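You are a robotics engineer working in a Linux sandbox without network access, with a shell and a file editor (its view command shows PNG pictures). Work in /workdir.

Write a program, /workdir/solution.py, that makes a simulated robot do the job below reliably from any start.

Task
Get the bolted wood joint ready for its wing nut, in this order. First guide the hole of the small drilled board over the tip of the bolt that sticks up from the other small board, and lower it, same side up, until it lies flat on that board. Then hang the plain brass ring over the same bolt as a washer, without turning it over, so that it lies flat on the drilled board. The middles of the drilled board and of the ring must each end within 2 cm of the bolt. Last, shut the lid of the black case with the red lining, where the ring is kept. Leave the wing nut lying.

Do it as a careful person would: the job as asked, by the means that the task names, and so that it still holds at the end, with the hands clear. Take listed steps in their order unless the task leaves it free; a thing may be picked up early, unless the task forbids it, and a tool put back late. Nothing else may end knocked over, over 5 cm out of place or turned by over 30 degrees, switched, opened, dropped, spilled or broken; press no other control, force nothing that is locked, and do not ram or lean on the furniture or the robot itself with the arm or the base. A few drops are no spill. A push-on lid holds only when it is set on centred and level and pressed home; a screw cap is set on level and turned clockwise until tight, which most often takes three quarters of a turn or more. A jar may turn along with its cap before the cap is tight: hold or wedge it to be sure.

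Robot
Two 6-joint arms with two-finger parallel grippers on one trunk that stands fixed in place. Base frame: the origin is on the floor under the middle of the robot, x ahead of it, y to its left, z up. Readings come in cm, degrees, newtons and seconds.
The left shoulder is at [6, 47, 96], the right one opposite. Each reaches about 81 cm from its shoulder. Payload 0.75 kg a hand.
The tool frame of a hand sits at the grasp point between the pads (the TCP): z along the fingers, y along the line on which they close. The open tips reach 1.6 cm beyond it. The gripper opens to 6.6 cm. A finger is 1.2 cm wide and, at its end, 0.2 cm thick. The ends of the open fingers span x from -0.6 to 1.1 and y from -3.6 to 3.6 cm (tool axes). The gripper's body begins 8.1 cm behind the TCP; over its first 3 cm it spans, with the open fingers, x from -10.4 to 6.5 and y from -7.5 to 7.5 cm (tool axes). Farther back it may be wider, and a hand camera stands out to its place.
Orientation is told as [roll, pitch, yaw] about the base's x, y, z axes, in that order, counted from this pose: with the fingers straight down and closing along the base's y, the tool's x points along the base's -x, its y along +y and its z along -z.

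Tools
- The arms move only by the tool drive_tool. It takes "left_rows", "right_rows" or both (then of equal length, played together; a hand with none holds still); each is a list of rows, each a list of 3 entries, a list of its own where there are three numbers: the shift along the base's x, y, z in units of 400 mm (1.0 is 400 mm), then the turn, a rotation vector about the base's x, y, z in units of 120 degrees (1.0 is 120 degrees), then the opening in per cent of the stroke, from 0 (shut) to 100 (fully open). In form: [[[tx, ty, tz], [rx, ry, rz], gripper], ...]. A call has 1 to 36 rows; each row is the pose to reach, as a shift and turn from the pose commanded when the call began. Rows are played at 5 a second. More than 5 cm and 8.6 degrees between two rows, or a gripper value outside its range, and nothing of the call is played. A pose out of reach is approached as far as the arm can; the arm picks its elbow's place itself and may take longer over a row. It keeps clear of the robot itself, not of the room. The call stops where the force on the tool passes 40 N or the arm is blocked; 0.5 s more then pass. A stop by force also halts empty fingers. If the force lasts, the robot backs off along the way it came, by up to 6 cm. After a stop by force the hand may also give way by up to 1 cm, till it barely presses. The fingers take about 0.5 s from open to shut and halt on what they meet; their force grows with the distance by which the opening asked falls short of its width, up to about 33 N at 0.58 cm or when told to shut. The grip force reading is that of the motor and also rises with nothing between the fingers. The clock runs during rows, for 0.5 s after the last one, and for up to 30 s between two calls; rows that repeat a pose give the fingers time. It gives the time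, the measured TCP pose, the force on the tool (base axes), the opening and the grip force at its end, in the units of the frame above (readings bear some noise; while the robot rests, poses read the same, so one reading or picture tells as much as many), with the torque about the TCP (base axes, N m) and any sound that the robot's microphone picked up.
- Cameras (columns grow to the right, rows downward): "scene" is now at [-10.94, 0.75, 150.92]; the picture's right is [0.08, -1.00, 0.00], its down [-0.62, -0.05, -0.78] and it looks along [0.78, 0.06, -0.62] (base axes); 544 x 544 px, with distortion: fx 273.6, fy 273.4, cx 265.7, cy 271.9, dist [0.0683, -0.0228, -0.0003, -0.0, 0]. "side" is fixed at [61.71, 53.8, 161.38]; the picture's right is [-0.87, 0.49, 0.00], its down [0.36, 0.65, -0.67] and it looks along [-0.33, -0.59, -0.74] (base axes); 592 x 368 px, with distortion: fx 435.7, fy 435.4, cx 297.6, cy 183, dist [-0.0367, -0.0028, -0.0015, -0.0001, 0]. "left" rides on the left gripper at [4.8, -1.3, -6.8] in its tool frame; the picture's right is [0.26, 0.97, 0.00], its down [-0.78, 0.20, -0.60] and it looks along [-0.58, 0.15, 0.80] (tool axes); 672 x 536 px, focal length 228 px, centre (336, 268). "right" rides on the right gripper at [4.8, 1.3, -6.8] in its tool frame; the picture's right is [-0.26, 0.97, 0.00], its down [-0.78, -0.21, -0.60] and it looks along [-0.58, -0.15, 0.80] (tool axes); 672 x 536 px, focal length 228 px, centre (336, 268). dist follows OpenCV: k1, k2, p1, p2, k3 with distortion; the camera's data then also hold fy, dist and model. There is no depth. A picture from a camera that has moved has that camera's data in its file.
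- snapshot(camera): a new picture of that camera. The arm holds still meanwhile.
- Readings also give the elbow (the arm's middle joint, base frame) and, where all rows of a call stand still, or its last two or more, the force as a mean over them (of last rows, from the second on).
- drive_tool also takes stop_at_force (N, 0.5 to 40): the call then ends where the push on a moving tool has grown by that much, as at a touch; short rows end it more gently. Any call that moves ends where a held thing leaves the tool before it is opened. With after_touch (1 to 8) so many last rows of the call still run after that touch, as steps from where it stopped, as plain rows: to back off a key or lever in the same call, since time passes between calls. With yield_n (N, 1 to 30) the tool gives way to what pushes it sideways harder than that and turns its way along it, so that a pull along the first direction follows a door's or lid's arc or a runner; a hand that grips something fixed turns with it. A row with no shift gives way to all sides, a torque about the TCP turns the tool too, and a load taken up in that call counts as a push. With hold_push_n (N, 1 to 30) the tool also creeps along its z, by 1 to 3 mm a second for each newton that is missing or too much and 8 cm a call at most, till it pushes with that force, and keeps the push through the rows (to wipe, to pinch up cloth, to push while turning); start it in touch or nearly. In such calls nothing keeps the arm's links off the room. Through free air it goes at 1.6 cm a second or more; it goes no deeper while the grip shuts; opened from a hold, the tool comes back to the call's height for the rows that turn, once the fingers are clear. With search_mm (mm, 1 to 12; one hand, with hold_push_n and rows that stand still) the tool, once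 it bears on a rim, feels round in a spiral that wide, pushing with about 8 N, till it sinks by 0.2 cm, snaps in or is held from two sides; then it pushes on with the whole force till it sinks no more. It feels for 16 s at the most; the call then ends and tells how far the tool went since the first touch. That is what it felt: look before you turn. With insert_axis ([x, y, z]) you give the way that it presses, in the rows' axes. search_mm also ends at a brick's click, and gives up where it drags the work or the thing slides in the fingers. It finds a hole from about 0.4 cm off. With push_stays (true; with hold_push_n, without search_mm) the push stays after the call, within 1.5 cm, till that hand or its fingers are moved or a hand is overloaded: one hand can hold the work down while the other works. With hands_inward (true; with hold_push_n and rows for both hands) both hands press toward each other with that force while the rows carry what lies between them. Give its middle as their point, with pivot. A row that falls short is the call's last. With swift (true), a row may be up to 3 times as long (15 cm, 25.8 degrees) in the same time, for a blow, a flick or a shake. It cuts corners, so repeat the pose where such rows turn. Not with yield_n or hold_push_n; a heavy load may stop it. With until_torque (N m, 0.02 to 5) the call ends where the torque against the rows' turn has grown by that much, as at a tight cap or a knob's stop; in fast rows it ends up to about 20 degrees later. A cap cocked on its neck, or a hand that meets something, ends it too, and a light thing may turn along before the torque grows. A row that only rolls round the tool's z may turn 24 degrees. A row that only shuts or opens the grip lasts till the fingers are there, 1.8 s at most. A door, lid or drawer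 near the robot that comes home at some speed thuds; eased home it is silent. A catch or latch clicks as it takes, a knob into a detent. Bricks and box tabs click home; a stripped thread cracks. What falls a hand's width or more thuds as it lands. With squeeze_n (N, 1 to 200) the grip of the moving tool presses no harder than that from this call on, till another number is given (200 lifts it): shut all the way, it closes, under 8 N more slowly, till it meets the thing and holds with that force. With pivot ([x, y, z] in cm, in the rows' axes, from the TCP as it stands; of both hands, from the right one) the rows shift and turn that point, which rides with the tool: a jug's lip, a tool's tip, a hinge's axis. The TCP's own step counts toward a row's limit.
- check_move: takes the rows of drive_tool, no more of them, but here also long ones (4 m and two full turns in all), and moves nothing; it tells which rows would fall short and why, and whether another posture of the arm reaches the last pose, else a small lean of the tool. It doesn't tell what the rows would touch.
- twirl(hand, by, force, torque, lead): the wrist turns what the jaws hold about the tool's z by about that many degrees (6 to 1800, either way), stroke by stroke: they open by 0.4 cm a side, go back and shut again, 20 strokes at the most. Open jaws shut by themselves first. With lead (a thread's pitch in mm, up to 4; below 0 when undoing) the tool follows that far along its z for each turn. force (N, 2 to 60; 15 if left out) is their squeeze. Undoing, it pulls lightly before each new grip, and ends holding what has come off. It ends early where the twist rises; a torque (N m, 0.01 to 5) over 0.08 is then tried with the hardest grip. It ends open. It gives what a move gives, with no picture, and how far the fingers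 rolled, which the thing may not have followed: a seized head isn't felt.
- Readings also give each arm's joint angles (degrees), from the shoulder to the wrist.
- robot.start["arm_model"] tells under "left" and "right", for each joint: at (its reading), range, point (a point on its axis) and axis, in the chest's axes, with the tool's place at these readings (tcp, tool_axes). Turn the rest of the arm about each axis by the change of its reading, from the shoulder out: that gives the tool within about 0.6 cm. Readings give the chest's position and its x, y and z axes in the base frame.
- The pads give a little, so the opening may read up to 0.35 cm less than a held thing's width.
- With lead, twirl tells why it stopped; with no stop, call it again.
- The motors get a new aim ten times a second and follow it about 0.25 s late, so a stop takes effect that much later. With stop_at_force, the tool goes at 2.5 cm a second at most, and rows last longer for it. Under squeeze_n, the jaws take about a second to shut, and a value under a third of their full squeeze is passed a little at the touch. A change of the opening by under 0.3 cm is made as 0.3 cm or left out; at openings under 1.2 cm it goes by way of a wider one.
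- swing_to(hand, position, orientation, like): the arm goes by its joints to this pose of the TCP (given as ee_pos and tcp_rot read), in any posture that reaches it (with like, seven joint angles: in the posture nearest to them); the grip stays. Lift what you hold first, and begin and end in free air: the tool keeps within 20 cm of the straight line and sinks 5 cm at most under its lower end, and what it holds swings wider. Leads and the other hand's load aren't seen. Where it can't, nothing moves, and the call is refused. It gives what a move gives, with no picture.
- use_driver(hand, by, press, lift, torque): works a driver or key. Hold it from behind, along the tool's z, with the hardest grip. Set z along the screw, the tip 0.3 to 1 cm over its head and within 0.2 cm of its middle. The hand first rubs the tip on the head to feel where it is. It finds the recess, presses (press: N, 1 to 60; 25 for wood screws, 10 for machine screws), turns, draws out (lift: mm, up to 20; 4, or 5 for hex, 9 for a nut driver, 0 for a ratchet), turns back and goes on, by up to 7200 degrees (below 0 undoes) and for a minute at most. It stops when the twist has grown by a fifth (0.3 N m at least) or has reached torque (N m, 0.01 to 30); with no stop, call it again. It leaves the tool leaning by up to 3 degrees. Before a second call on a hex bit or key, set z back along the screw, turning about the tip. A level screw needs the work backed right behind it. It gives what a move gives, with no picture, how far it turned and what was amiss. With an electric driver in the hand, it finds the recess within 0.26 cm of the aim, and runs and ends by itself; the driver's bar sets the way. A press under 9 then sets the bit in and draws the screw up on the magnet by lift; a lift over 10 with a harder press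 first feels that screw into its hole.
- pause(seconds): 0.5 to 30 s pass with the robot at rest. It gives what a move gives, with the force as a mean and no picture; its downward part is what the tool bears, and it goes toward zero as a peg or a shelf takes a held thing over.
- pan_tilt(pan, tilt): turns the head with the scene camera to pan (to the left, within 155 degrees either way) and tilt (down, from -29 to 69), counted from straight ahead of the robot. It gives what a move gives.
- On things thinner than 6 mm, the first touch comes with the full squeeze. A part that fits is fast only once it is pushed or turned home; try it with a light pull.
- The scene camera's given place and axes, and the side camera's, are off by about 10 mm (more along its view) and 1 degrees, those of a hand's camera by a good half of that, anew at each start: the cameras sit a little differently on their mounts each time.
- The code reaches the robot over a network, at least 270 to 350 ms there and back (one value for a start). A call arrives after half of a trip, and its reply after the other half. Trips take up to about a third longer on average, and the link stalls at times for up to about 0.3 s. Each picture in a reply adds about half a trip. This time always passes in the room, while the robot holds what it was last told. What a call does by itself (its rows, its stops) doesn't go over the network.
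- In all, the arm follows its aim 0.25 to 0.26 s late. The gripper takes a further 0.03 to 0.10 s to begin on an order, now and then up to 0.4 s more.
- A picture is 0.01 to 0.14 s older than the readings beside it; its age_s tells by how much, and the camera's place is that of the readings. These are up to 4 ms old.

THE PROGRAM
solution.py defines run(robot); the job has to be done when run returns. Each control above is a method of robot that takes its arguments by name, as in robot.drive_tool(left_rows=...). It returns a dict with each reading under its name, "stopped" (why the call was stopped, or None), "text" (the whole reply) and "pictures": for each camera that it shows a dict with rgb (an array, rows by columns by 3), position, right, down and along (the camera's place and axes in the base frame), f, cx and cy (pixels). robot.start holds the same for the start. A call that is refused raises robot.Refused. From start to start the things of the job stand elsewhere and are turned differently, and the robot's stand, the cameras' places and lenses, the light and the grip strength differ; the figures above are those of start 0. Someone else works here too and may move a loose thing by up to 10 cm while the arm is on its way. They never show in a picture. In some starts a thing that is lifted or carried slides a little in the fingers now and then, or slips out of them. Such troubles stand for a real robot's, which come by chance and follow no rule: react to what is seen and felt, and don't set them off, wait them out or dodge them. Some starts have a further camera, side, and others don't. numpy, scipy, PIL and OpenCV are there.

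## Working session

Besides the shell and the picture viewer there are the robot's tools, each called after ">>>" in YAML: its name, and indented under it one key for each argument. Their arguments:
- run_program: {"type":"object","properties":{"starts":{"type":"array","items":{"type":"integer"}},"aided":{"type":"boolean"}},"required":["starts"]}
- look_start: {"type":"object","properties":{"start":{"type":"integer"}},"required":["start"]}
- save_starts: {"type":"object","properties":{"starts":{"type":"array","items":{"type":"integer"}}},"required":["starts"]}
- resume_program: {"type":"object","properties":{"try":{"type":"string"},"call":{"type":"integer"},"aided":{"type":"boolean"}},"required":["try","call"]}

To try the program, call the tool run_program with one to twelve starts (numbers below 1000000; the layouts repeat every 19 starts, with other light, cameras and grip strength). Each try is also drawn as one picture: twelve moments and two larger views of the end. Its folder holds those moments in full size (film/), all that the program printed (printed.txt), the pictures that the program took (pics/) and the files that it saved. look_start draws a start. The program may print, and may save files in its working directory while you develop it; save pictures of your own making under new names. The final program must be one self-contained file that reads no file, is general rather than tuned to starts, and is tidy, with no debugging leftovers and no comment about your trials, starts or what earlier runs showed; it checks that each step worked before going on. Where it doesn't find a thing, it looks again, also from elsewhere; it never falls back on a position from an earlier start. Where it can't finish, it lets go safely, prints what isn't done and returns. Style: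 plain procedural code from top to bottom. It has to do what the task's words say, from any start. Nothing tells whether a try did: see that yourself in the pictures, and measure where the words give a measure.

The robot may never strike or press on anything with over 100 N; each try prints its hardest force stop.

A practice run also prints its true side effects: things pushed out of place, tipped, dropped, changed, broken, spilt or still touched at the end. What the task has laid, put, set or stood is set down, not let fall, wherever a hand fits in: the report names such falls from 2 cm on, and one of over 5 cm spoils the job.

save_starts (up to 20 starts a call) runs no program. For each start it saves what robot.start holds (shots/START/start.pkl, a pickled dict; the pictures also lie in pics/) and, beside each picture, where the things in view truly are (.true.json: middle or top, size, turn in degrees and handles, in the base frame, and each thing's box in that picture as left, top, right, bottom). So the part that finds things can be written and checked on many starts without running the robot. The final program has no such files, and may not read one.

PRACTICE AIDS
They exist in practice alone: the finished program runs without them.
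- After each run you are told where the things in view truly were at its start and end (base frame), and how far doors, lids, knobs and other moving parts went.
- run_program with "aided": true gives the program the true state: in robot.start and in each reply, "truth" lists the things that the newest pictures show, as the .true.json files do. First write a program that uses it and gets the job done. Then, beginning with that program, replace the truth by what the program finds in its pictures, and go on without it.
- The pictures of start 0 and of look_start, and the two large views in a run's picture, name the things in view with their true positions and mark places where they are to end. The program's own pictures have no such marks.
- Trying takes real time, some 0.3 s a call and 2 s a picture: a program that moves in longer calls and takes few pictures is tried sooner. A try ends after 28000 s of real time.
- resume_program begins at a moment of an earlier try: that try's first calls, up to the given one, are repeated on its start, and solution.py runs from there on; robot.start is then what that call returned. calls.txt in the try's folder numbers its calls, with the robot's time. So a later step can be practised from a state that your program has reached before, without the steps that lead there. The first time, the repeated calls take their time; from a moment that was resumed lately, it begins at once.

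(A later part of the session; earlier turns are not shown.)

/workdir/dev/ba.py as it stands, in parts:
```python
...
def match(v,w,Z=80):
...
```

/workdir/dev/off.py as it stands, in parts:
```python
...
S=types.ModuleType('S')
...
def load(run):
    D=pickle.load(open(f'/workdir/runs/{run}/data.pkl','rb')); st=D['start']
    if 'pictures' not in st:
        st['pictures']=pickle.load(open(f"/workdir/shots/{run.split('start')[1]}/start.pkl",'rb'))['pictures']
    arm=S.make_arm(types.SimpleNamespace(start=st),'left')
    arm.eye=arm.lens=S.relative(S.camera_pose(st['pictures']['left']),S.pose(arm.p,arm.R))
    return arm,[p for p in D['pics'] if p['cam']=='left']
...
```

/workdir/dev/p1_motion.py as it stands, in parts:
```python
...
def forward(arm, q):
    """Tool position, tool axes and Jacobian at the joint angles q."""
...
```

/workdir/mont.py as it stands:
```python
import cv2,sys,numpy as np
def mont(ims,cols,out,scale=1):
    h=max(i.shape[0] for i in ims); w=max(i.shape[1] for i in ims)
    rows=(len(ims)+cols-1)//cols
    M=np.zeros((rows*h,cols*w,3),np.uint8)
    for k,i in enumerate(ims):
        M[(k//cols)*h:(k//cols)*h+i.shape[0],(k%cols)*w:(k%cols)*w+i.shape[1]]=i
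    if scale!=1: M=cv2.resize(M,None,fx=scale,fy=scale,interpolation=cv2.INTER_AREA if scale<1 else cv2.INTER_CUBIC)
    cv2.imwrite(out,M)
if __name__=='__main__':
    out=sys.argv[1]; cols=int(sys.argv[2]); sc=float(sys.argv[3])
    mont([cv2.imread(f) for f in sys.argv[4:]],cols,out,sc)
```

View /workdir/v/a.png

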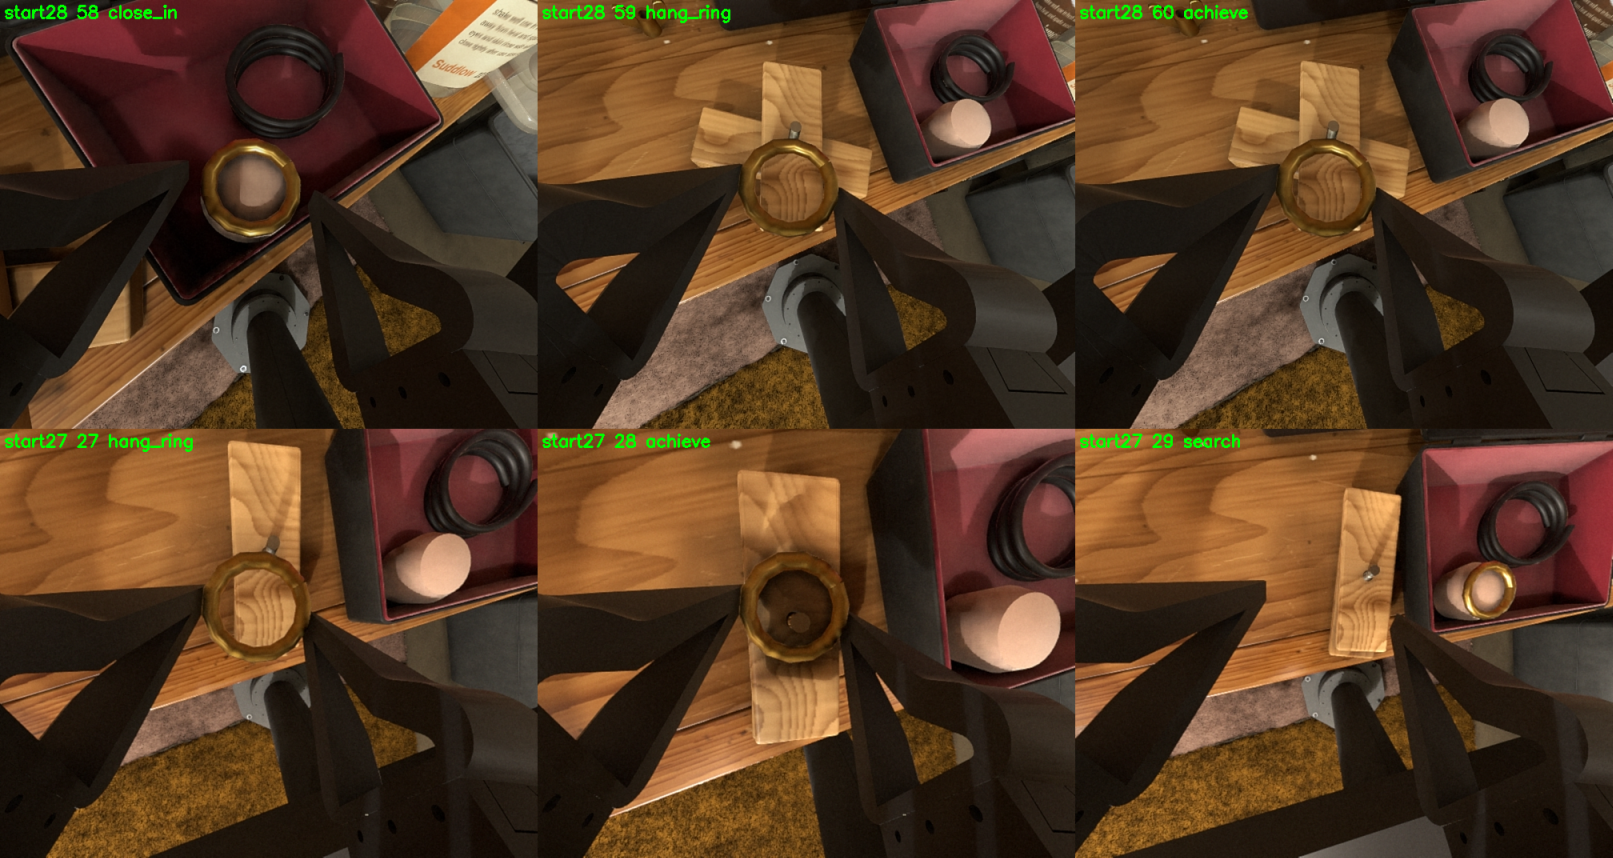

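```bash
cd /workdir; cat > dev/t23.py <<'E'
import pickle,glob,numpy as np
np.set_printoptions(precision=2,suppress=True,linewidth=200)
PLAY=np.array([0.14, 1.22, 0.44, 0.1, 0.16, 0.12])
for f in sorted(glob.glob('runs/014_*/data.pkl')):
    M=pickle.load(open(f,'rb'))['moves']
    M=[m for m in M if m[0]=='left' and m[8] and m[7] and m[9] not in ('set_down','thread','achieve')]
    out=[]
    for j in range(6):
        est=[]
        for n,q0,q1,s0,s1,q,rows,rest,done,who,t in M:
            ds=s1[j]-s0[j]
            if np.abs(q1-q0).max()<4 and abs(ds)>1.6*PLAY[j]:
                # needed change of slack
                est.append((ds+(q1[j]-q[j]))/ds*PLAY[j])
        est=np.array(est)
        out.append(f"{np.median(est):.2f}±{est.std():.2f}({len(est)})" if len(est) else '-')
    print(f.split('/')[1],*out)
E
python3 dev/t23.py; python3 - <<'E'
import pickle,numpy as np
np.set_printoptions(precision=2,suppress=True,linewidth=200)
for r in ('27','52'):
  print(r)
  for n,q0,q1,s0,s1,q,rows,rest,done,who,t in pickle.load(open(f'/workdir/runs/014_start{r}/data.pkl','rb'))['moves']:
    if n=='left' and 20<t<(92 if r=='27' else 75): print(f"{t:5.1f} {who[:9]:9} {rows:2} d",q1-q0,'ds',s1-s0,'err',q-q1)
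E
```

```text
014_start12 0.12±0.04(7) 1.43±0.18(7) 0.39±0.18(6) 0.13±0.14(9) 0.12±0.17(4) 0.18±0.22(7)
014_start13 0.16±0.03(14) 1.24±0.17(27) 0.36±0.30(19) 0.17±0.15(30) 0.15±0.22(19) 0.17±0.18(26)
014_start16 0.16±0.00(1) 1.32±0.18(8) 0.25±0.13(7) 0.03±0.19(9) -0.01±0.06(6) -0.11±0.12(7)
014_start19 0.14±0.07(5) 1.21±0.15(9) 0.35±0.13(5) 0.08±0.10(8) 0.03±0.07(4) 0.17±0.14(7)
014_start20 0.11±0.03(10) 1.35±0.15(11) 0.27±0.25(10) 0.07±0.20(11) 0.12±0.19(8) -0.04±0.16(11)
014_start26 0.17±0.06(5) 1.23±0.12(7) 0.31±0.14(7) 0.14±0.17(6) 0.15±0.12(6) 0.11±0.22(6)
014_start27 0.15±0.04(14) 1.31±0.22(14) 0.22±0.32(15) 0.05±0.12(14) 0.03±0.20(15) 0.01±0.10(14)
014_start28 0.11±0.05(26) 1.47±0.27(26) 0.10±0.47(19) 0.10±0.19(26) -0.01±0.28(29) 0.12±0.22(29)
014_start33 0.17±0.09(5) 1.29±0.13(7) 0.18±0.18(6) 0.12±0.21(8) 0.03±0.18(5) 0.19±0.28(7)
014_start34 0.16±0.04(10) 1.30±0.22(16) 0.44±0.81(10) 0.13±0.14(14) 0.18±0.15(8) 0.21±0.98(14)
014_start36 0.10±0.08(9) 1.05±0.13(12) 0.44±0.11(5) 0.17±0.14(8) 0.18±0.06(7) 0.19±0.18(9)
014_start52 0.16±0.03(10) 1.26±0.15(11) 0.40±0.13(14) 0.09±0.11(13) 0.10±0.16(11) 0.15±0.14(14)
27
 20.8 set_up     1 d [ 0.09  0.62  0.21 -0.19  0.29  0.14] ds [0.28 2.44 0.   0.   0.32 0.24] err [-0.04  0.42  0.05  0.15 -0.23 -0.04]
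 25.2 close_in   5 d [ 3.07 13.47 -5.34 -2.06 -4.99  6.18] ds [ 0.    0.   -0.88  0.   -0.32  0.  ] err [ 0.05 -0.14  0.74 -0.36 -0.13  0.54]
 27.4 close_in   3 d [ 0.09  5.78  3.29 -4.48 -7.97  6.8 ] ds [0.   0.   0.88 0.   0.   0.  ] err [-0.02 -0.31  0.3   0.11  0.08 -0.25]
 29.8 close_in   4 d [ 0.05  3.36  0.84 -2.91 -3.48  4.03] ds [0. 0. 0. 0. 0. 0.] err [-0.06 -0.31  0.52 -0.19 -0.49  0.19]
 32.0 close_in   3 d [ 0.09  2.89  0.06 -2.29 -1.98  3.02] ds [ 0.    0.   -0.18  0.    0.    0.  ] err [ 0.06 -0.04  0.15 -0.4  -0.22  0.54]
 37.2 rise       6 d [ -0.    -8.58  -3.47   7.84   9.95 -10.38] ds [-0.01 -2.44 -0.7   0.2   0.32 -0.24] err [ 0.05  0.16 -0.73  0.14  0.47 -0.09]
 38.9 carry      3 d [ -5.35  -1.86   3.33   6.55  -7.42 -18.33] ds [-0.27  0.    0.88  0.   -0.32  0.  ] err [-0.09  0.17 -0.25  0.95  0.26 -0.72]
 41.9 carry      7 d [  8.14  19.22 -33.09   3.09  13.96  -2.7 ] ds [ 0.28  2.44 -0.88  0.    0.32  0.  ] err [ 0.04  0.39  0.76 -0.23 -0.93  0.1 ]
 43.1 carry      1 d [-0.04 -0.39 -0.76  0.23  0.93 -0.1 ] ds [-0.28 -2.44  0.    0.    0.    0.  ] err [ 0.03  0.44 -1.14  0.1   0.78 -0.07]
 45.2 carry      2 d [-0.17  0.42  0.95 -0.15 -1.42  0.2 ] ds [ 0.    2.44  0.88 -0.2  -0.32  0.24] err [-0.05 -0.18  0.84 -0.16 -0.66  0.26]
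 47.1 carry      1 d [ 0.09  0.18 -0.85  0.19  0.69 -0.23] ds [ 0.28  0.   -0.88  0.2   0.32 -0.24] err [ 0.    0.3  -0.57  0.11  0.3  -0.3 ]
 49.0 carry      1 d [-0.06 -0.39  0.76 -0.12 -0.47  0.27] ds [-0.28 -2.44  0.88 -0.2  -0.32  0.24] err [-0.07  0.13 -0.23  0.05  0.07 -0.36]
 52.1 <genexpr>  7 d [ 0.1   0.96  1.22 -0.58 -2.    1.29] ds [0.28 2.44 0.   0.   0.   0.  ] err [ 0.08 -0.59  0.8  -0.18 -0.16  0.27]
 53.9 <genexpr>  4 d [-0.08  1.19 -0.3  -0.15 -0.87  0.24] ds [-0.28  0.   -0.88  0.    0.    0.  ] err [ 0.1   0.16 -0.19 -0.17  0.42  0.39]
 56.6 set_down   8 d [-0.1   2.52  1.7  -1.23 -4.32  1.7 ] ds [0.   0.   0.88 0.   0.   0.  ] err [-0.09 -0.45  0.16 -0.09 -0.09 -0.07]
 61.4 rise       5 d [-0.   -2.11 -1.17  1.13  3.04 -1.67] ds [ 0.   -2.44 -0.88  0.2   0.32 -0.24] err [-0.12  0.43 -0.44  0.67 -0.11 -0.28]
 63.7 rise       6 d [-0.   -4.81 -7.18  2.86 11.32 -4.87] ds [0. 0. 0. 0. 0. 0.] err [-0.05  0.45 -0.89  0.14  0.37 -0.15]
 65.3 step_back  3 d [  1.34 -11.14  22.04   0.22 -13.59  -5.19] ds [ 0.28  0.    0.88  0.   -0.32  0.  ] err [-0.1  -0.64  0.23  0.59  0.03 -0.47]
 67.8 rise       4 d [-0.   -2.47 -5.41  1.79  7.58 -2.82] ds [-0.    0.   -0.88  0.    0.32  0.  ] err [ 0.08  0.4  -0.43 -0.08  0.07  0.38]
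 70.8 sight_cas  7 d [  8.76  11.83 -17.47   4.22  -3.93 -14.09] ds [ 0.    2.44  0.    0.   -0.32  0.  ] err [-0.05  0.54  0.03  0.07 -0.44 -0.16]
 73.4 close_in   5 d [ -3.49  19.56 -25.54   4.57  12.33  -5.12] ds [-0.28  0.    0.    0.    0.32  0.  ] err [-0.23 -1.33  2.88  0.44 -1.23 -0.24]
 75.6 close_in   3 d [ 0.54  0.56  3.3  -0.79 -4.15  0.96] ds [ 0.28  0.    0.88 -0.2  -0.32  0.24] err [ 0.02 -0.08  0.08 -0.09  0.15 -0.01]
 77.8 close_in   3 d [-0.04  0.77  1.71 -0.11 -2.62  0.37] ds [-0.28  0.    0.    0.    0.    0.  ] err [ 0.04 -0.22  1.   -0.13 -0.74  0.36]
 79.6 close_in   1 d [-0.02  0.33 -1.33  0.15  0.97 -0.39] ds [ 0.    0.   -0.88  0.2   0.32 -0.24] err [-0.05  0.06 -0.43  0.14  0.27 -0.41]
 81.4 close_in   1 d [ 0.05 -0.22  1.11 -0.18 -0.79  0.49] ds [ 0.28 -2.44  0.88 -0.2  -0.32  0.24] err [-0.03  0.16 -0.2   0.    0.16  0.17]
 83.2 close_in   1 d [-0.   -0.05 -0.44  0.04  0.37 -0.25] ds [-0.02  0.   -0.88  0.2   0.32 -0.24] err [ 0.11 -0.14 -0.1  -0.19 -0.   -0.  ]
 85.0 close_in   1 d [-0.11  0.13  0.5   0.16 -0.39  0.06] ds [-0.26  1.61  0.88  0.   -0.32  0.24] err [ 0.01 -0.12  0.78 -0.1  -0.63  0.31]
 86.8 close_in   1 d [ 0.03 -0.01 -0.66  0.1   0.64 -0.31] ds [ 0.28 -0.17 -0.88  0.    0.32 -0.24] err [ 0.11 -0.07 -0.76 -0.09  0.77  0.1 ]
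 88.6 close_in   1 d [-0.16  0.12  0.61  0.1  -0.68 -0.11] ds [-0.28  1.    0.88  0.   -0.32  0.  ] err [-0.12 -0.17  0.61  0.27 -0.38 -0.23]
52
 20.8 set_up     3 d [-1.78 -8.32 10.76 -0.2  -3.4  -0.46] ds [ 0.   -2.44  0.88 -0.2   0.    0.  ] err [ 0.06 -0.54 -0.28  0.21  0.4   0.15]
 25.1 close_in   5 d [ -1.16   4.13  10.79  -5.91 -12.09   6.17] ds [0.   2.44 0.   0.   0.   0.24] err [-0.25 -0.09  0.63  0.23 -0.43 -0.23]
 27.3 close_in   3 d [ 0.18  6.66  3.55 -7.77 -8.49  9.73] ds [0.28 0.   0.   0.   0.   0.  ] err [ 0.1  -0.09  0.08 -0.22  0.17  0.  ]
 29.9 close_in   4 d [-0.18  3.82  0.97 -4.66 -3.82  5.71] ds [-0.28  0.    0.    0.    0.    0.  ] err [-0.27 -0.34  0.53 -0.07 -0.48 -0.5 ]
 32.1 close_in   3 d [ 0.26  3.41 -0.04 -4.4  -1.98  5.65] ds [ 0.28  0.   -0.76  0.    0.    0.  ] err [ 0.06  0.19 -0.09 -0.49  0.07  0.73]
 37.8 rise       6 d [ -0.   -10.17  -3.45  13.79  10.17 -16.5 ] ds [-0.   -2.44 -0.12  0.2   0.32 -0.24] err [ 0.15 -0.18 -0.31  0.15  0.21  0.19]
 39.5 carry      3 d [ -0.23  -1.98   3.44   3.02  -5.24 -11.  ] ds [-0.28  0.    0.88  0.   -0.32  0.  ] err [-0.04 -0.04  0.05  0.43  0.1  -0.51]
 42.6 carry      7 d [  8.15  16.84 -26.69   7.14   8.07  -9.72] ds [ 0.28  2.44 -0.88  0.    0.32  0.  ] err [-0.17  0.67  0.45 -0.04 -0.52  0.15]
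 43.9 carry      1 d [ 0.17 -0.67 -0.45  0.04  0.52 -0.15] ds [ 0.   -2.44  0.    0.    0.    0.  ] err [ 0.09  0.03 -0.44  0.13  0.09 -0.25]
 46.0 carry      1 d [-0.94 -0.73  1.62  0.12 -0.79 -0.54] ds [-0.28  0.    0.88  0.   -0.32  0.  ] err [-0.14 -0.19  0.01  0.37  0.27 -0.16]
 48.3 carry      2 d [ 0.45  1.36 -0.51 -0.81 -0.74  0.97] ds [ 0.28  2.44 -0.88 -0.2   0.    0.24] err [-0.04  0.15 -0.02 -0.32 -0.27 -0.  ]
 50.3 carry      1 d [ 0.12 -0.35  0.38  0.15  0.11  0.26] ds [ 0.   -2.44  0.88  0.2   0.32  0.  ] err [ 0.18  0.25 -0.2  -0.21  0.46  0.33]
 52.4 carry      1 d [-0.21 -0.12 -0.03  0.29 -0.36 -0.41] ds [-0.28  0.   -0.38  0.   -0.32 -0.24] err [-0.06 -0.33  0.23 -0.02 -0.72  0.1 ]
 54.4 carry      1 d [ 0.07  0.21 -0.02 -0.02  0.62 -0.05] ds [ 0.28  2.44 -0.21 -0.18  0.32  0.  ] err [-0.04  0.15 -0.08  0.13  0.6  -0.24]
 56.4 carry      1 d [ 0.05  0.06 -0.26 -0.06 -0.46  0.17] ds [ 0.    0.   -0.29 -0.02 -0.32  0.24] err [ 0.09  0.21 -0.16 -0.08 -0.11  0.21]
 58.5 carry      1 d [-0.1  -0.38  0.47  0.02 -0.03 -0.16] ds [-0.28 -2.44  0.88  0.2   0.   -0.24] err [ 0.1   0.16 -0.15 -0.07 -0.05  0.22]
 61.6 <genexpr>  6 d [-0.12  1.22  1.01 -1.02 -1.95  1.22] ds [ 0.    2.44  0.   -0.2   0.    0.24] err [-0.   -0.88  0.47 -0.24 -0.07 -0.02]
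 63.1 carry      2 d [ 0.   -0.49 -1.36  1.41  2.11 -1.5 ] ds [ 0.04 -2.44 -0.88  0.2   0.32 -0.24] err [-0.12  0.5  -0.46  0.35 -0.02 -0.39]
 65.1 carry      1 d [ 0.19 -0.59  0.63 -0.49 -0.07  0.58] ds [ 0.24  0.    0.88 -0.2  -0.32  0.24] err [-0.02  0.38 -0.06  0.2   0.12 -0.2 ]
 67.0 carry      1 d [-0.01 -0.16 -0.31 -0.12 -0.    0.1 ] ds [-0.12  0.   -0.88  0.    0.    0.  ] err [ 0.02  0.01 -0.22 -0.24 -0.06  0.19]
 69.0 carry      1 d [-0.04 -0.16  0.47  0.25 -0.02 -0.22] ds [-0.16  0.    0.88  0.2   0.   -0.24] err [-0.04 -0.16  0.31  0.02 -0.01  0.05]
 71.0 carry      1 d [ 0.04  0.28 -0.5  -0.02  0.07 -0.05] ds [ 0.28  2.44 -0.88 -0.2   0.32  0.  ] err [-0.04 -0.01  0.1   0.23  0.08 -0.58]
 73.9 <genexpr>  6 d [ 0.03  1.36  0.81 -1.34 -2.11  2.04] ds [ 0.    0.    0.88  0.   -0.32  0.24] err [ 0.08 -0.38  0.77 -0.17 -0.52  0.45]
```

```bash
cd /workdir; python3 - <<'E'
import pickle,numpy as np,sys
sys.path[:0]=['dev']
from off import *
arm,P=load('014_start28')
for n,q0,q1,s0,s1,q,rows,rest,done,who,t in pickle.load(open(f'/workdir/runs/014_start28/data.pkl','rb'))['moves']:
    if n=='left' and (t>245 or 95<t<118): print(f"{t:5.1f} {who[:9]:9} {rows:2} {done}",q0,'to',S.forward(arm,q1)[0],'got',S.forward(arm,q)[0],'err',q-q1)
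print(arm.limits.T)
E
ls runs/014_start28/film
```

```text
 97.6 carry     10 True [  62.01   56.96   40.34  -14.44   42.34 -156.12] to [41.15  4.03 89.42] got [41.28  4.18 90.67] err [-0.11 -1.43  0.01  0.53  0.65 -0.97]
 98.9 carry      1 True [  56.24   23.36   98.54  -43.18   23.94 -119.38] to [41.15  4.03 89.42] got [41.09  4.08 89.37] err [ 0.03 -0.06  0.21 -0.23 -0.08  0.2 ]
101.2 achieve    1 True [  56.38   24.72   98.74  -43.93   23.21 -118.21] to [41.09  4.08 89.65] got [41.04  3.96 89.59] err [ 0.17  0.23 -0.37  0.35  0.41 -0.3 ]
104.1 achieve    9 True [  56.55   24.67   98.22  -42.89   23.93 -119.27] to [ 42.33 -13.93  89.65] got [ 42.31 -13.73  88.86] err [-0.21 -0.07  1.48  0.46 -1.18 -0.03]
105.8 achieve    4 True [  61.61   55.19   43.51  -13.58   40.86 -156.75] to [ 42.33 -13.93  86.12] got [ 42.38 -13.98  86.24] err [-0.07  0.16 -0.6   0.49  0.43 -0.43]
110.2 rise       5 True [  61.72   57.5    44.29  -15.05   37.47 -155.21] to [ 42.4  -14.02  88.74] got [ 42.48 -14.16  88.2 ] err [ 0.09  1.24 -1.52 -0.33  0.72  0.14]
112.0 rise       4 True [  61.82   57.2    40.94  -14.34   41.45 -156.42] to [ 42.48 -14.16  93.65] got [ 42.59 -14.33  93.88] err [-0.03  0.63 -1.53  0.16  0.55 -0.28]
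114.9 step_back  9 True [  61.79   56.36   31.84  -12.15   50.82 -159.6 ] to [41.5   3.29 92.45] got [41.46  3.43 93.57] err [ 0.18 -1.15 -0.09 -0.66  0.86  0.17]
116.2 step_back  1 True [  55.58   26.69   81.08  -18.38   47.37 -140.5 ] to [41.5   3.29 92.45] got [41.41  3.39 92.28] err [ 0.02 -0.15  0.6  -0.14 -0.46  0.25]
246.9 sight_cas  9 True [  55.25   25.31   75.15  -15.89   54.92 -143.75] to [ 37.7  -12.13  97.65] got [ 37.65 -12.14  97.15] err [-0.07  0.23  0.44  0.31 -0.59 -0.33]
249.6 close_in   5 True [  65.61   37.33   64.75  -24.98   31.5  -145.3 ] to [ 42.57 -14.28  89.86] got [ 42.59 -14.11  89.52] err [-0.21 -0.42  1.47  0.39 -1.18 -0.04]
251.9 close_in   3 True [  61.75   55.07   43.38  -15.17   39.37 -155.27] to [ 42.14 -14.24  87.81] got [ 42.08 -14.31  88.15] err [ 0.09 -0.29  0.04 -0.1  -0.    0.13]
254.1 close_in   3 True [  62.26   56.22   43.42  -15.64   39.14 -154.74] to [ 42.15 -14.23  86.09] got [ 42.18 -14.04  86.11] err [-0.04 -0.52  1.   -0.5  -0.46  0.56]
256.0 close_in   1 True [  62.12   57.13   45.49  -16.83   36.52 -153.31] to [ 42.19 -14.27  86.17] got [ 42.28 -14.28  86.09] err [-0.04  0.6  -1.24  0.34  1.1  -0.52]
260.3 rise       4 True [  62.21   58.38   43.    -15.97   37.95 -154.64] to [ 42.17 -14.4   89.05] got [ 42.08 -14.54  88.51] err [ 0.25  0.61 -0.1  -0.87 -0.4   1.14]
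263.4 carry     10 True [  62.46   57.2    40.61  -15.55   41.49 -155.19] to [41.29  3.94 89.4 ] got [41.44  4.11 90.66] err [-0.27 -1.48 -0.02  1.52  0.51 -1.95]
264.6 carry      1 True [  56.04   23.53   98.32  -42.87   23.6  -119.76] to [41.29  3.94 89.4 ] got [41.34  4.14 89.28] err [-0.1  -0.04  0.33 -0.62 -0.05  0.2 ]
267.0 achieve    1 True [  56.2    24.97   98.67  -45.01   23.04 -117.61] to [41.34  4.14 89.65] got [41.06  4.08 89.64] err [ 0.31 -0.18  0.33 -0.4  -0.01  0.87]
269.9 achieve   10 True [  56.51   24.41   98.81  -44.48   23.44 -117.76] to [ 42.28 -14.28  89.65] got [ 42.37 -14.3   88.8 ] err [-0.13  1.2  -1.03  0.54  0.43 -0.59]
271.6 achieve    4 True [  61.99   57.36   39.36  -14.09   43.08 -156.86] to [ 42.28 -14.28  86.09] got [ 42.26 -14.32  86.21] err [-0.04 -0.07 -0.09  0.44  0.04 -0.33]
275.9 rise       5 True [  62.09   58.2    43.15  -15.82   37.82 -154.49] to [ 42.27 -14.35  88.69] got [ 42.29 -14.46  88.17] err [ 0.1   0.83 -0.67 -0.41  0.06  0.56]
277.8 rise       4 True [  62.19   57.5    40.63  -15.15   41.14 -155.33] to [ 42.29 -14.46  93.65] got [ 42.46 -14.72  94.69] err [-0.07  0.94 -3.54  0.56  1.86 -0.72]
279.2 rise       1 False [  62.13   56.96   29.48  -12.43   51.82 -159.14] to [ 42.29 -14.46  93.65] got [ 42.16 -14.44  93.02] err [ 0.01  0.42  0.07  0.38  0.16 -0.57]
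[[-175. -104.    2. -175. -105. -175.]
 [ 175.   70.  178.  175.  126.  175.]]
00_0s.png
01_18s.png
02_35s.png
03_61s.png
04_81s.png
05_98s.png
06_116s.png
07_139s.png
08_165s.png
09_208s.png
10_247s.png
11_279s.png
```

View /workdir/runs/014_start28/film.png

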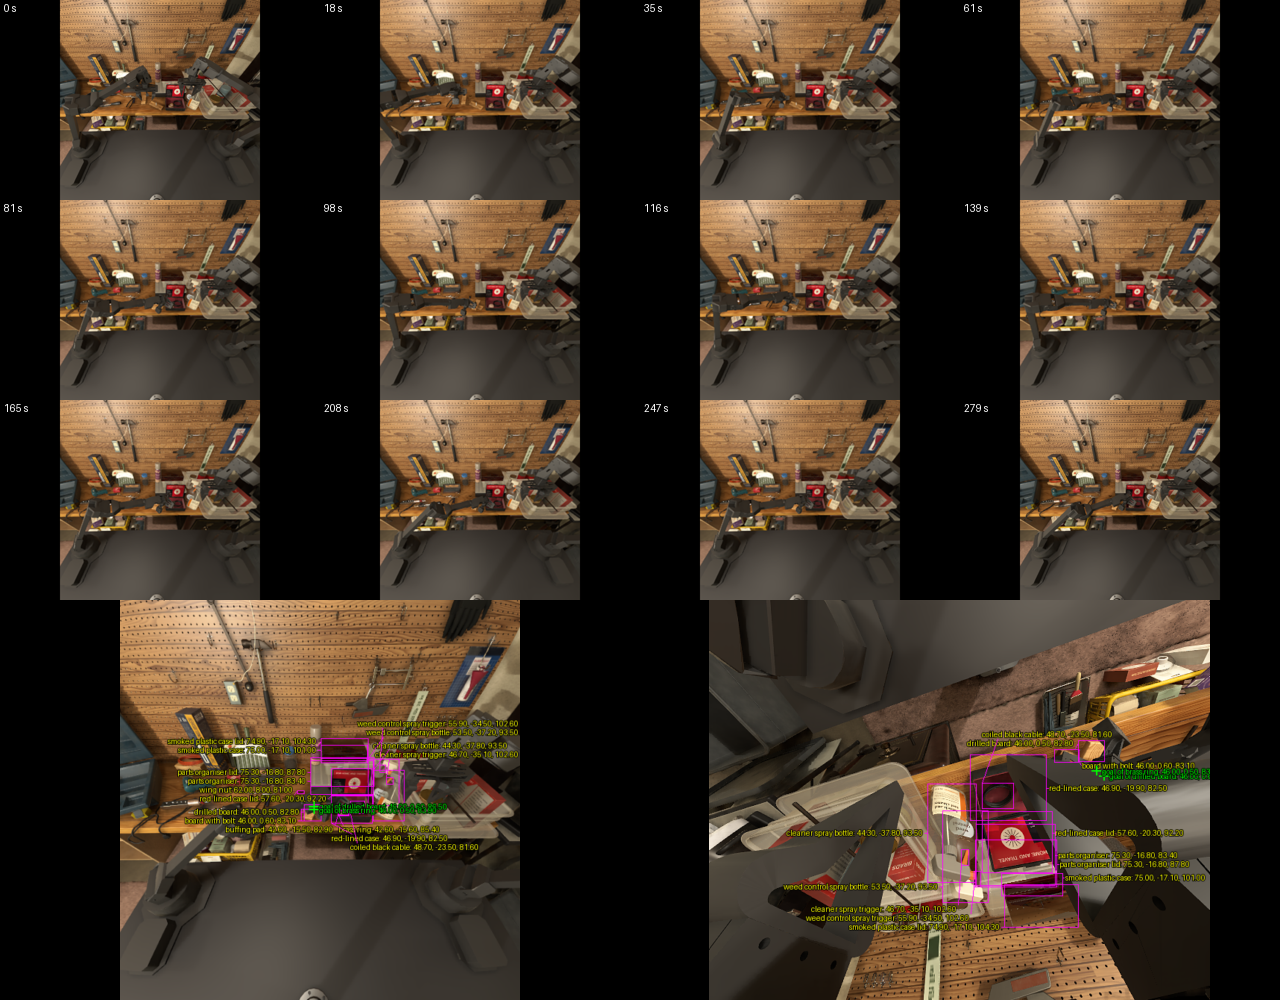

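```bash
cd /workdir; python3 - <<'E'
import pickle,glob,json,numpy as np
np.set_printoptions(precision=1,suppress=True,linewidth=200)
rows=[]
for d in sorted(glob.glob('shots/*'),key=lambda s:int(s.split('/')[1]) if s.split('/')[1].isdigit() else -1):
    T={}
    for f in glob.glob(d+'/pics/*.true.json')+glob.glob(d+'/*.true.json'):
        j=json.load(open(f)); j=j['things'] if isinstance(j,dict) and 'things' in j else j
        for t in j: T[t['name']]=t
    if 'board with bolt' in T and 'drilled board' in T:
        b=np.array(T['board with bolt']['centre'][:2]); a=np.array(T['drilled board']['centre'][:2])
        n=int(d.split('/')[1])
        print(n,n%19,'bolt',b,round(T['board with bolt']['yaw']),'r=%.1f'%np.hypot(*(b-[6,47])),'drilled',a,round(T['drilled board']['yaw']),'r=%.1f'%np.hypot(*(a-[6,47])),'ring',T.get('brass ring',{}).get('centre'))
print()
for f in sorted(glob.glob('runs/01[2-4]_*/data.pkl')):
    P=pickle.load(open(f,'rb'))['pics']
    for name in ('board with bolt','drilled board','brass ring','red-lined case'):
        last=None
        for i,p in enumerate(P):
            t=[t for t in p['read'].get('truth',[]) if t['name']==name]
            if t:
                c=np.array(t[0]['centre'])
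                if last is not None and np.linalg.norm((c-last)[:2])>2.5 and abs(c[2]-last[2])<.3 and (c[2]<81.5 or name in('board with bolt','red-lined case')):
                    print(f.split('/')[1],name,i,p['tag'],last,'->',c,'r=%.1f'%np.hypot(*(c[:2]-[6,47])),ly,t[0]['yaw'])
                last=c;ly=t[0]['yaw']
E
```

```text
0 0 bolt [44.4  6.4] 22 r=55.9 drilled [39.1 24.4] -90 r=40.1 ring [37.9, -10.3, 85.4]
1 1 bolt [49.9  4.2] -50 r=61.3 drilled [44.2 20.6] -90 r=46.4 ring [42.9, -15.3, 85.4]
2 2 bolt [39.2  4.8] 30 r=53.7 drilled [42.2 16.3] -90 r=47.5 ring [37.9, -15.3, 85.4]
3 3 bolt [39.6  4.6] -95 r=54.1 drilled [37.3 19. ] -90 r=42.0 ring [37.9, -15.3, 85.4]
4 4 bolt [39.1  6.2] -84 r=52.5 drilled [41.4 21. ] -90 r=43.9 ring [37.9, -15.3, 85.4]
5 5 bolt [34.  -1.9] 5 r=56.3 drilled [35.3 15.3] -90 r=43.2 ring [32.9, -15.3, 85.4]
6 6 bolt [44.6  5.7] -80 r=56.5 drilled [39.9 20.4] -90 r=43.1 ring [37.9, -15.3, 85.4]
7 7 bolt [44.6 13. ] -173 r=51.4 drilled [39.6 23.1] -90 r=41.2 ring [37.9, -10.3, 85.4]
8 8 bolt [47.1  2.7] 162 r=60.4 drilled [43.4 14.2] -90 r=49.7 ring [42.9, -10.3, 85.4]
9 9 bolt [46.2  0.6] 58 r=61.4 drilled [55.5 15.3] -90 r=58.8 ring [42.9, -15.3, 85.4]
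10 10 bolt [47.   3.2] -7 r=60.0 drilled [44.2 18.6] -90 r=47.6 ring [42.9, -15.3, 85.4]
11 11 bolt [41.  10.3] 103 r=50.7 drilled [38.6 25.2] -90 r=39.2 ring [37.9, -10.3, 85.4]
12 12 bolt [42.4  7.1] -72 r=54.0 drilled [38.7 23.9] -90 r=40.0 ring [37.9, -10.3, 85.4]
13 13 bolt [45.7 10.2] -33 r=54.1 drilled [39.1 20.9] -90 r=42.2 ring [37.9, -10.3, 85.4]
14 14 bolt [43.1  7.4] -95 r=54.3 drilled [42.  21.2] -90 r=44.3 ring [37.9, -10.3, 85.4]
15 15 bolt [41.2  5.6] 93 r=54.3 drilled [53.3 19.4] -90 r=54.8 ring [37.9, -10.3, 85.4]
16 16 bolt [42.4  2.9] 176 r=57.2 drilled [41.4 18.5] -90 r=45.4 ring [37.9, -10.3, 85.4]
17 17 bolt [51.9  5.9] -123 r=61.6 drilled [45.7 23.2] -90 r=46.3 ring [42.9, -10.3, 85.4]
18 18 bolt [47.5  3. ] 84 r=60.5 drilled [46.2 18.5] -90 r=49.3 ring [42.9, -15.3, 85.4]

012_start0 drilled board 5 close_in [39.1 24.4 80.9] -> [45.3 21.2 80.9] r=47.0 -90.0 -93.0
012_start1 drilled board 5 close_in [44.2 20.6 80.9] -> [48.4 16.3 81. ] r=52.3 -90.0 -92.0
013_start11 drilled board 5 close_in [38.6 25.2 80.9] -> [44.9 23.6 80.9] r=45.4 -90.0 -90.0
014_start12 drilled board 10 close_in [38.7 23.9 80.9] -> [48.6 23.2 80.9] r=48.8 -90.0 -88.0
014_start16 drilled board 5 close_in [41.4 18.5 80.9] -> [40.4 12.7 80.9] r=48.6 -90.0 -89.0
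014_start20 drilled board 5 close_in [44.2 20.6 80.9] -> [50.  17.7 80.9] r=52.9 -90.0 -90.0
```

```bash
cd /workdir; python3 - <<'E'
import pickle,glob,numpy as np,re
np.set_printoptions(precision=2,suppress=True,linewidth=200)
for f in sorted(glob.glob('runs/01[34]_*/data.pkl')):
    P=pickle.load(open(f,'rb'))['pics']
    L=open(f.replace('data.pkl','log.txt')).read().split('\n')
    s=f.split('/')[1]
    for i,l in enumerate(L):
        if l.startswith('  ring true'):
            c=[x for x in L[max(0,i-12):i] if x.startswith('  close')]
            rest=[re.sub(r"\(?'true.*",'',x).strip() for x in L[i+1:i+12] if re.match('  (grip|held ring|lower)',x)]
            print(s,' '.join('%.2f'%float(re.findall(r'\[([^]]*)\]',x)[0].split()[2]) for x in c[-3:]),'off',re.findall(r'\[([^]]*)\]',c[-1])[-1].split()[2],l.strip()[10:],'|',' '.join(rest)[:90])
    for p in P:
        if p['tag']=='set_down':
            t={x['name']:x for x in p['read'].get('truth',[])}
            if t['brass ring']['centre'][1]>-8: print('      laid z',t['brass ring']['centre'][2],t['brass ring']['tilt'],np.array(t['brass ring']['centre'])[:2]-t['board with bolt']['centre'][:2])
E
```

```text
013_start10 84.78 84.89 84.86 off 0.18 [ 0.11  0.03 -0.54] -0.28 | grip 5.04 held ring [-0.02  0.01 -0.1 ] [-2.12  1.22] [1.] held ring [-0.07  0.01 -0.04] [
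      laid z 84.6 1 [ 0.  -0.3]
013_start11 84.91 85.04 85.12 off -0.05 [-0.39 -0.34 -0.28] -0.12 | grip 5.04 held ring [ 0.2   0.02 -0.17] [-1.29  0.82] [0.94] held ring [ 0.21  0.02 -0.17]
      laid z 84.4 2 [ 0.3 -0.2]
013_start14 84.90 85.01 85.07 off -0.05 [ 0.15  0.49 -0.33] -0.18 | grip 5.05 held ring [ 0.14  0.   -0.17] [-0.03 -0.41] [0.81] held ring [ 0.16  0.01 -0.18]
      laid z 84.3 1 [0.2 0.1]
013_start16 85.63 85.78 85.81 off -0.07 [-1.47 -1.11  0.41] -0.42 | grip 5.05 held ring [ 0.14  0.01 -0.07] [ 3.67 -2.51] [0.91] held ring [ 0.11  0.03 -0.08]
013_start16 85.60 85.72 85.83 off -0.02 [-1.45 -1.12  0.43] -0.42 | grip 5.05 held ring [ 0.08  0.01 -0.05] [ 4.   -2.77] [0.9] held ring [ 0.07  0.01 -0.06] 
013_start16 85.59 85.69 85.72 off 0.02 [-1.47 -1.14  0.32] -0.42 | grip 5.05 held ring [ 0.14  0.01 -0.15] [ 1.63 -1.22] [0.88] held ring [ 0.14  0.01 -0.16]
013_start16 85.61 85.72 85.78 off -0. [-1.43 -1.16  0.38] -0.42 | grip 5.05 held ring [ 0.02  0.01 -0.07] [ 1.07 -0.68] [0.87] held ring [ 0.02  0.02 -0.07]
013_start18 85.19 85.19 85.17 off -0.11 [ 0.47  0.76 -0.23] -0.37 | grip 5.02 held ring [-0.01 -0.   -0.09] [ 0.55 -0.29] [0.9] held ring [-0.05  0.   -0.03] 
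      laid z 84.2 0 [-0.1  0. ]
013_start2 85.10 85.24 85.34 off 0.14 [ 0.06  0.27 -0.06] -0.11 | grip 5.04 held ring [ 0.18  0.01 -0.23] [ 0.33 -0.65] [0.91] held ring [ 0.17 -0.   -0.23]
      laid z 84.6 2 [ 0.4 -0.2]
013_start3 85.00 85.16 85.22 off -0.19 [-0.08  0.14 -0.18] -0.13 | grip 5.07 held ring [ 0.22  0.02 -0.13] [ 4.4  -2.93] [0.91] held ring [ 0.16  0.01 -0.07]
      laid z 84.3 1 [-0.1 -0.4]
013_start4 85.55 85.68 85.63 off 0.09 [-0.69 -0.78  0.23] 0.03 | grip 5.03 held ring [-0.03 -0.04 -0.1 ] [-0.28 -0.24] [0.87] held ring [-0.05 -0.08 -0.07]
      laid z 84.5 8 [ 0.2 -0.1]
013_start5 85.42 85.40 85.53 off 0.12 [-0.45 -0.04  0.13] -0.27 | grip 5.02 held ring [ 0.37  0.03 -0.29] [ 1.1  -1.58] [0.78] held ring [ 0.35  0.01 -0.25]
      laid z 84.7 2 [ 0.1 -0.1]
013_start6 84.79 84.93 85.03 off -0.09 [-0.51 -0.12 -0.37] -0.31 | grip 5.05 held ring [ 0.32  0.04 -0.04] [ 0.85 -0.4 ] [0.97] held ring [ 0.3   0.04 -0.02]
      laid z 84.5 2 [0.2 0. ]
014_start12 84.85 85.04 85.01 off 0.02 [-0.65 -0.31 -0.39] -0.17 | grip 5.05 held ring [ 0.3   0.03 -0.09] [ 0.21 -0.15] [0.91] lower 0.45
      laid z 84.5 1 [ 0.3 -0.1]
014_start13 85.11 85.30 85.25 off -0.12 [-0.15  0.28 -0.15] -0.27 | grip 5.06 held ring [ 0.24 -0.   -0.19] [-0.53  0.19] [0.94]
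014_start13 85.29 85.32 85.35 off -0.09 [-0.06  0.22 -0.05] -0.27 | grip 5.02 held ring [ 0.11 -0.   -0.06] [-2.19  0.99] [0.94]
014_start13 85.22 85.32 85.34 off -0.09 [-0.11  0.19 -0.06] -0.27 | grip 4.98 held ring [ 0.09 -0.07  0.07] [-1.36  0.25] [0.79]
014_start13 85.27 85.37 85.35 off -0.08 [-0.13  0.2  -0.05] -0.27 | grip 4.98 held ring [ 0.18  0.02 -0.17] [-2.25  0.85] [0.94] lower 0.2
      laid z 84.3 3 [0.1 0.2]
014_start16 85.77 85.69 85.78 off 0.07 [-1.52 -1.17  0.38] -0.38 | grip 5.05 held ring [ 0.1   0.02 -0.07] [ 1.96 -1.52] [0.88] lower 0.56
      laid z 84.5 2 [ 0.1 -0.2]
014_start19 84.76 84.87 84.99 off 0.19 [ 0.43  0.72 -0.41] -0.35 | grip 5.04 held ring [ 0.04  0.02 -0.17] [ 0.93 -0.55] [0.9] lower 0.64 lower 0.58
      laid z 84.6 2 [ 0.4 -0.2]
014_start20 84.93 85.05 85.09 off -0.11 [-0.67 -0.56 -0.31] -0.06 | grip 5.04 held ring [ 0.08  0.04 -0.09] [-1.41  0.6 ] [0.97] lower 0.25
      laid z 84.2 1 [-0.1  0. ]
014_start26 85.32 85.36 85.43 off 0. [-0.35  0.03  0.03] -0.35 | grip 5.04 held ring [ 0.16  0.   -0.32] [-1.5   0.61] [1.] lower 0.52
      laid z 84.5 1 [ 0.1 -0.1]
014_start27 84.91 84.93 84.92 off 0.14 [ 0.24  0.48 -0.48] -0.31 | grip 5.04 held ring [ 0.33 -0.02 -0.39] [ 0.76 -0.38] [0.84] lower 0.79 lower 0.78 lower 0
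014_start27 84.92 84.95 84.97 off -0.19 [ 0.31  0.43 -0.43] -0.31 | grip 5.04 held ring [ 0.21 -0.01 -0.35] [0.45 0.11] [0.88] lower 0.23
      laid z 84.4 2 [ 0.3 -0.1]
014_start28 85.03 85.16 85.15 off 0.02 [ 0.27  0.55 -0.25] -0.35 | grip 5.04 held ring [ 0.17  0.   -0.08] [-1.35  0.78] [0.88]
014_start28 84.99 85.09 85.18 off 0.11 [ 0.19  0.52 -0.22] -0.35 | grip 5.04 held ring [ 0.21  0.02 -0.14] [-1.21  0.8 ] [0.91]
014_start28 84.99 85.12 85.16 off -0. [ 0.3   0.59 -0.24] -0.35 | grip 5.04 held ring [ 0.23  0.01 -0.1 ] [-1.01  0.91] [0.94]
014_start28 85.01 85.13 85.15 off -0.12 [ 0.23  0.56 -0.25] -0.35 | grip 5.04 held ring [ 0.25  0.02 -0.12] [-1.5   0.74] [0.88]
014_start28 85.10 85.19 85.14 off 0.04 [ 0.2   0.55 -0.26] -0.35 | grip 5.03 held ring [ 0.2   0.02 -0.09] [-1.29  0.28] [0.94]
014_start33 84.97 84.98 84.96 off 0.21 [-0.04  0.49 -0.44] -0.24 | grip 5.05 held ring [ 0.18  0.01 -0.07] [-0.25  0.15] [0.94] lower 0.56
      laid z 84.5 2 [0.1 0. ]
014_start34 85.26 85.20 85.39 off 0.09 [-0.59 -0.57 -0.01] -0.06 | grip 5.05 held ring [ 0.11  0.01 -0.18] [ 0.54 -0.28] [0.81]
014_start34 85.26 85.35 85.41 off 0.01 [-0.58 -0.52  0.01] -0.06 | grip 5.02 held ring [ 0.23  0.01 -0.23] [ 2.03 -1.75] [0.87] lower 0.66 lower 0.61 lower 0
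      laid z 84.6 2 [ 0.3 -0.3]
014_start52 84.82 84.97 84.97 off -0.03 [ 0.05  0.46 -0.43] -0.26 | grip 5.05 held ring [ 0.16  0.   -0.14] [-0.3  -0.59] [0.94] lower 0.37
      laid z 84.4 2 [0.3 0. ]
```

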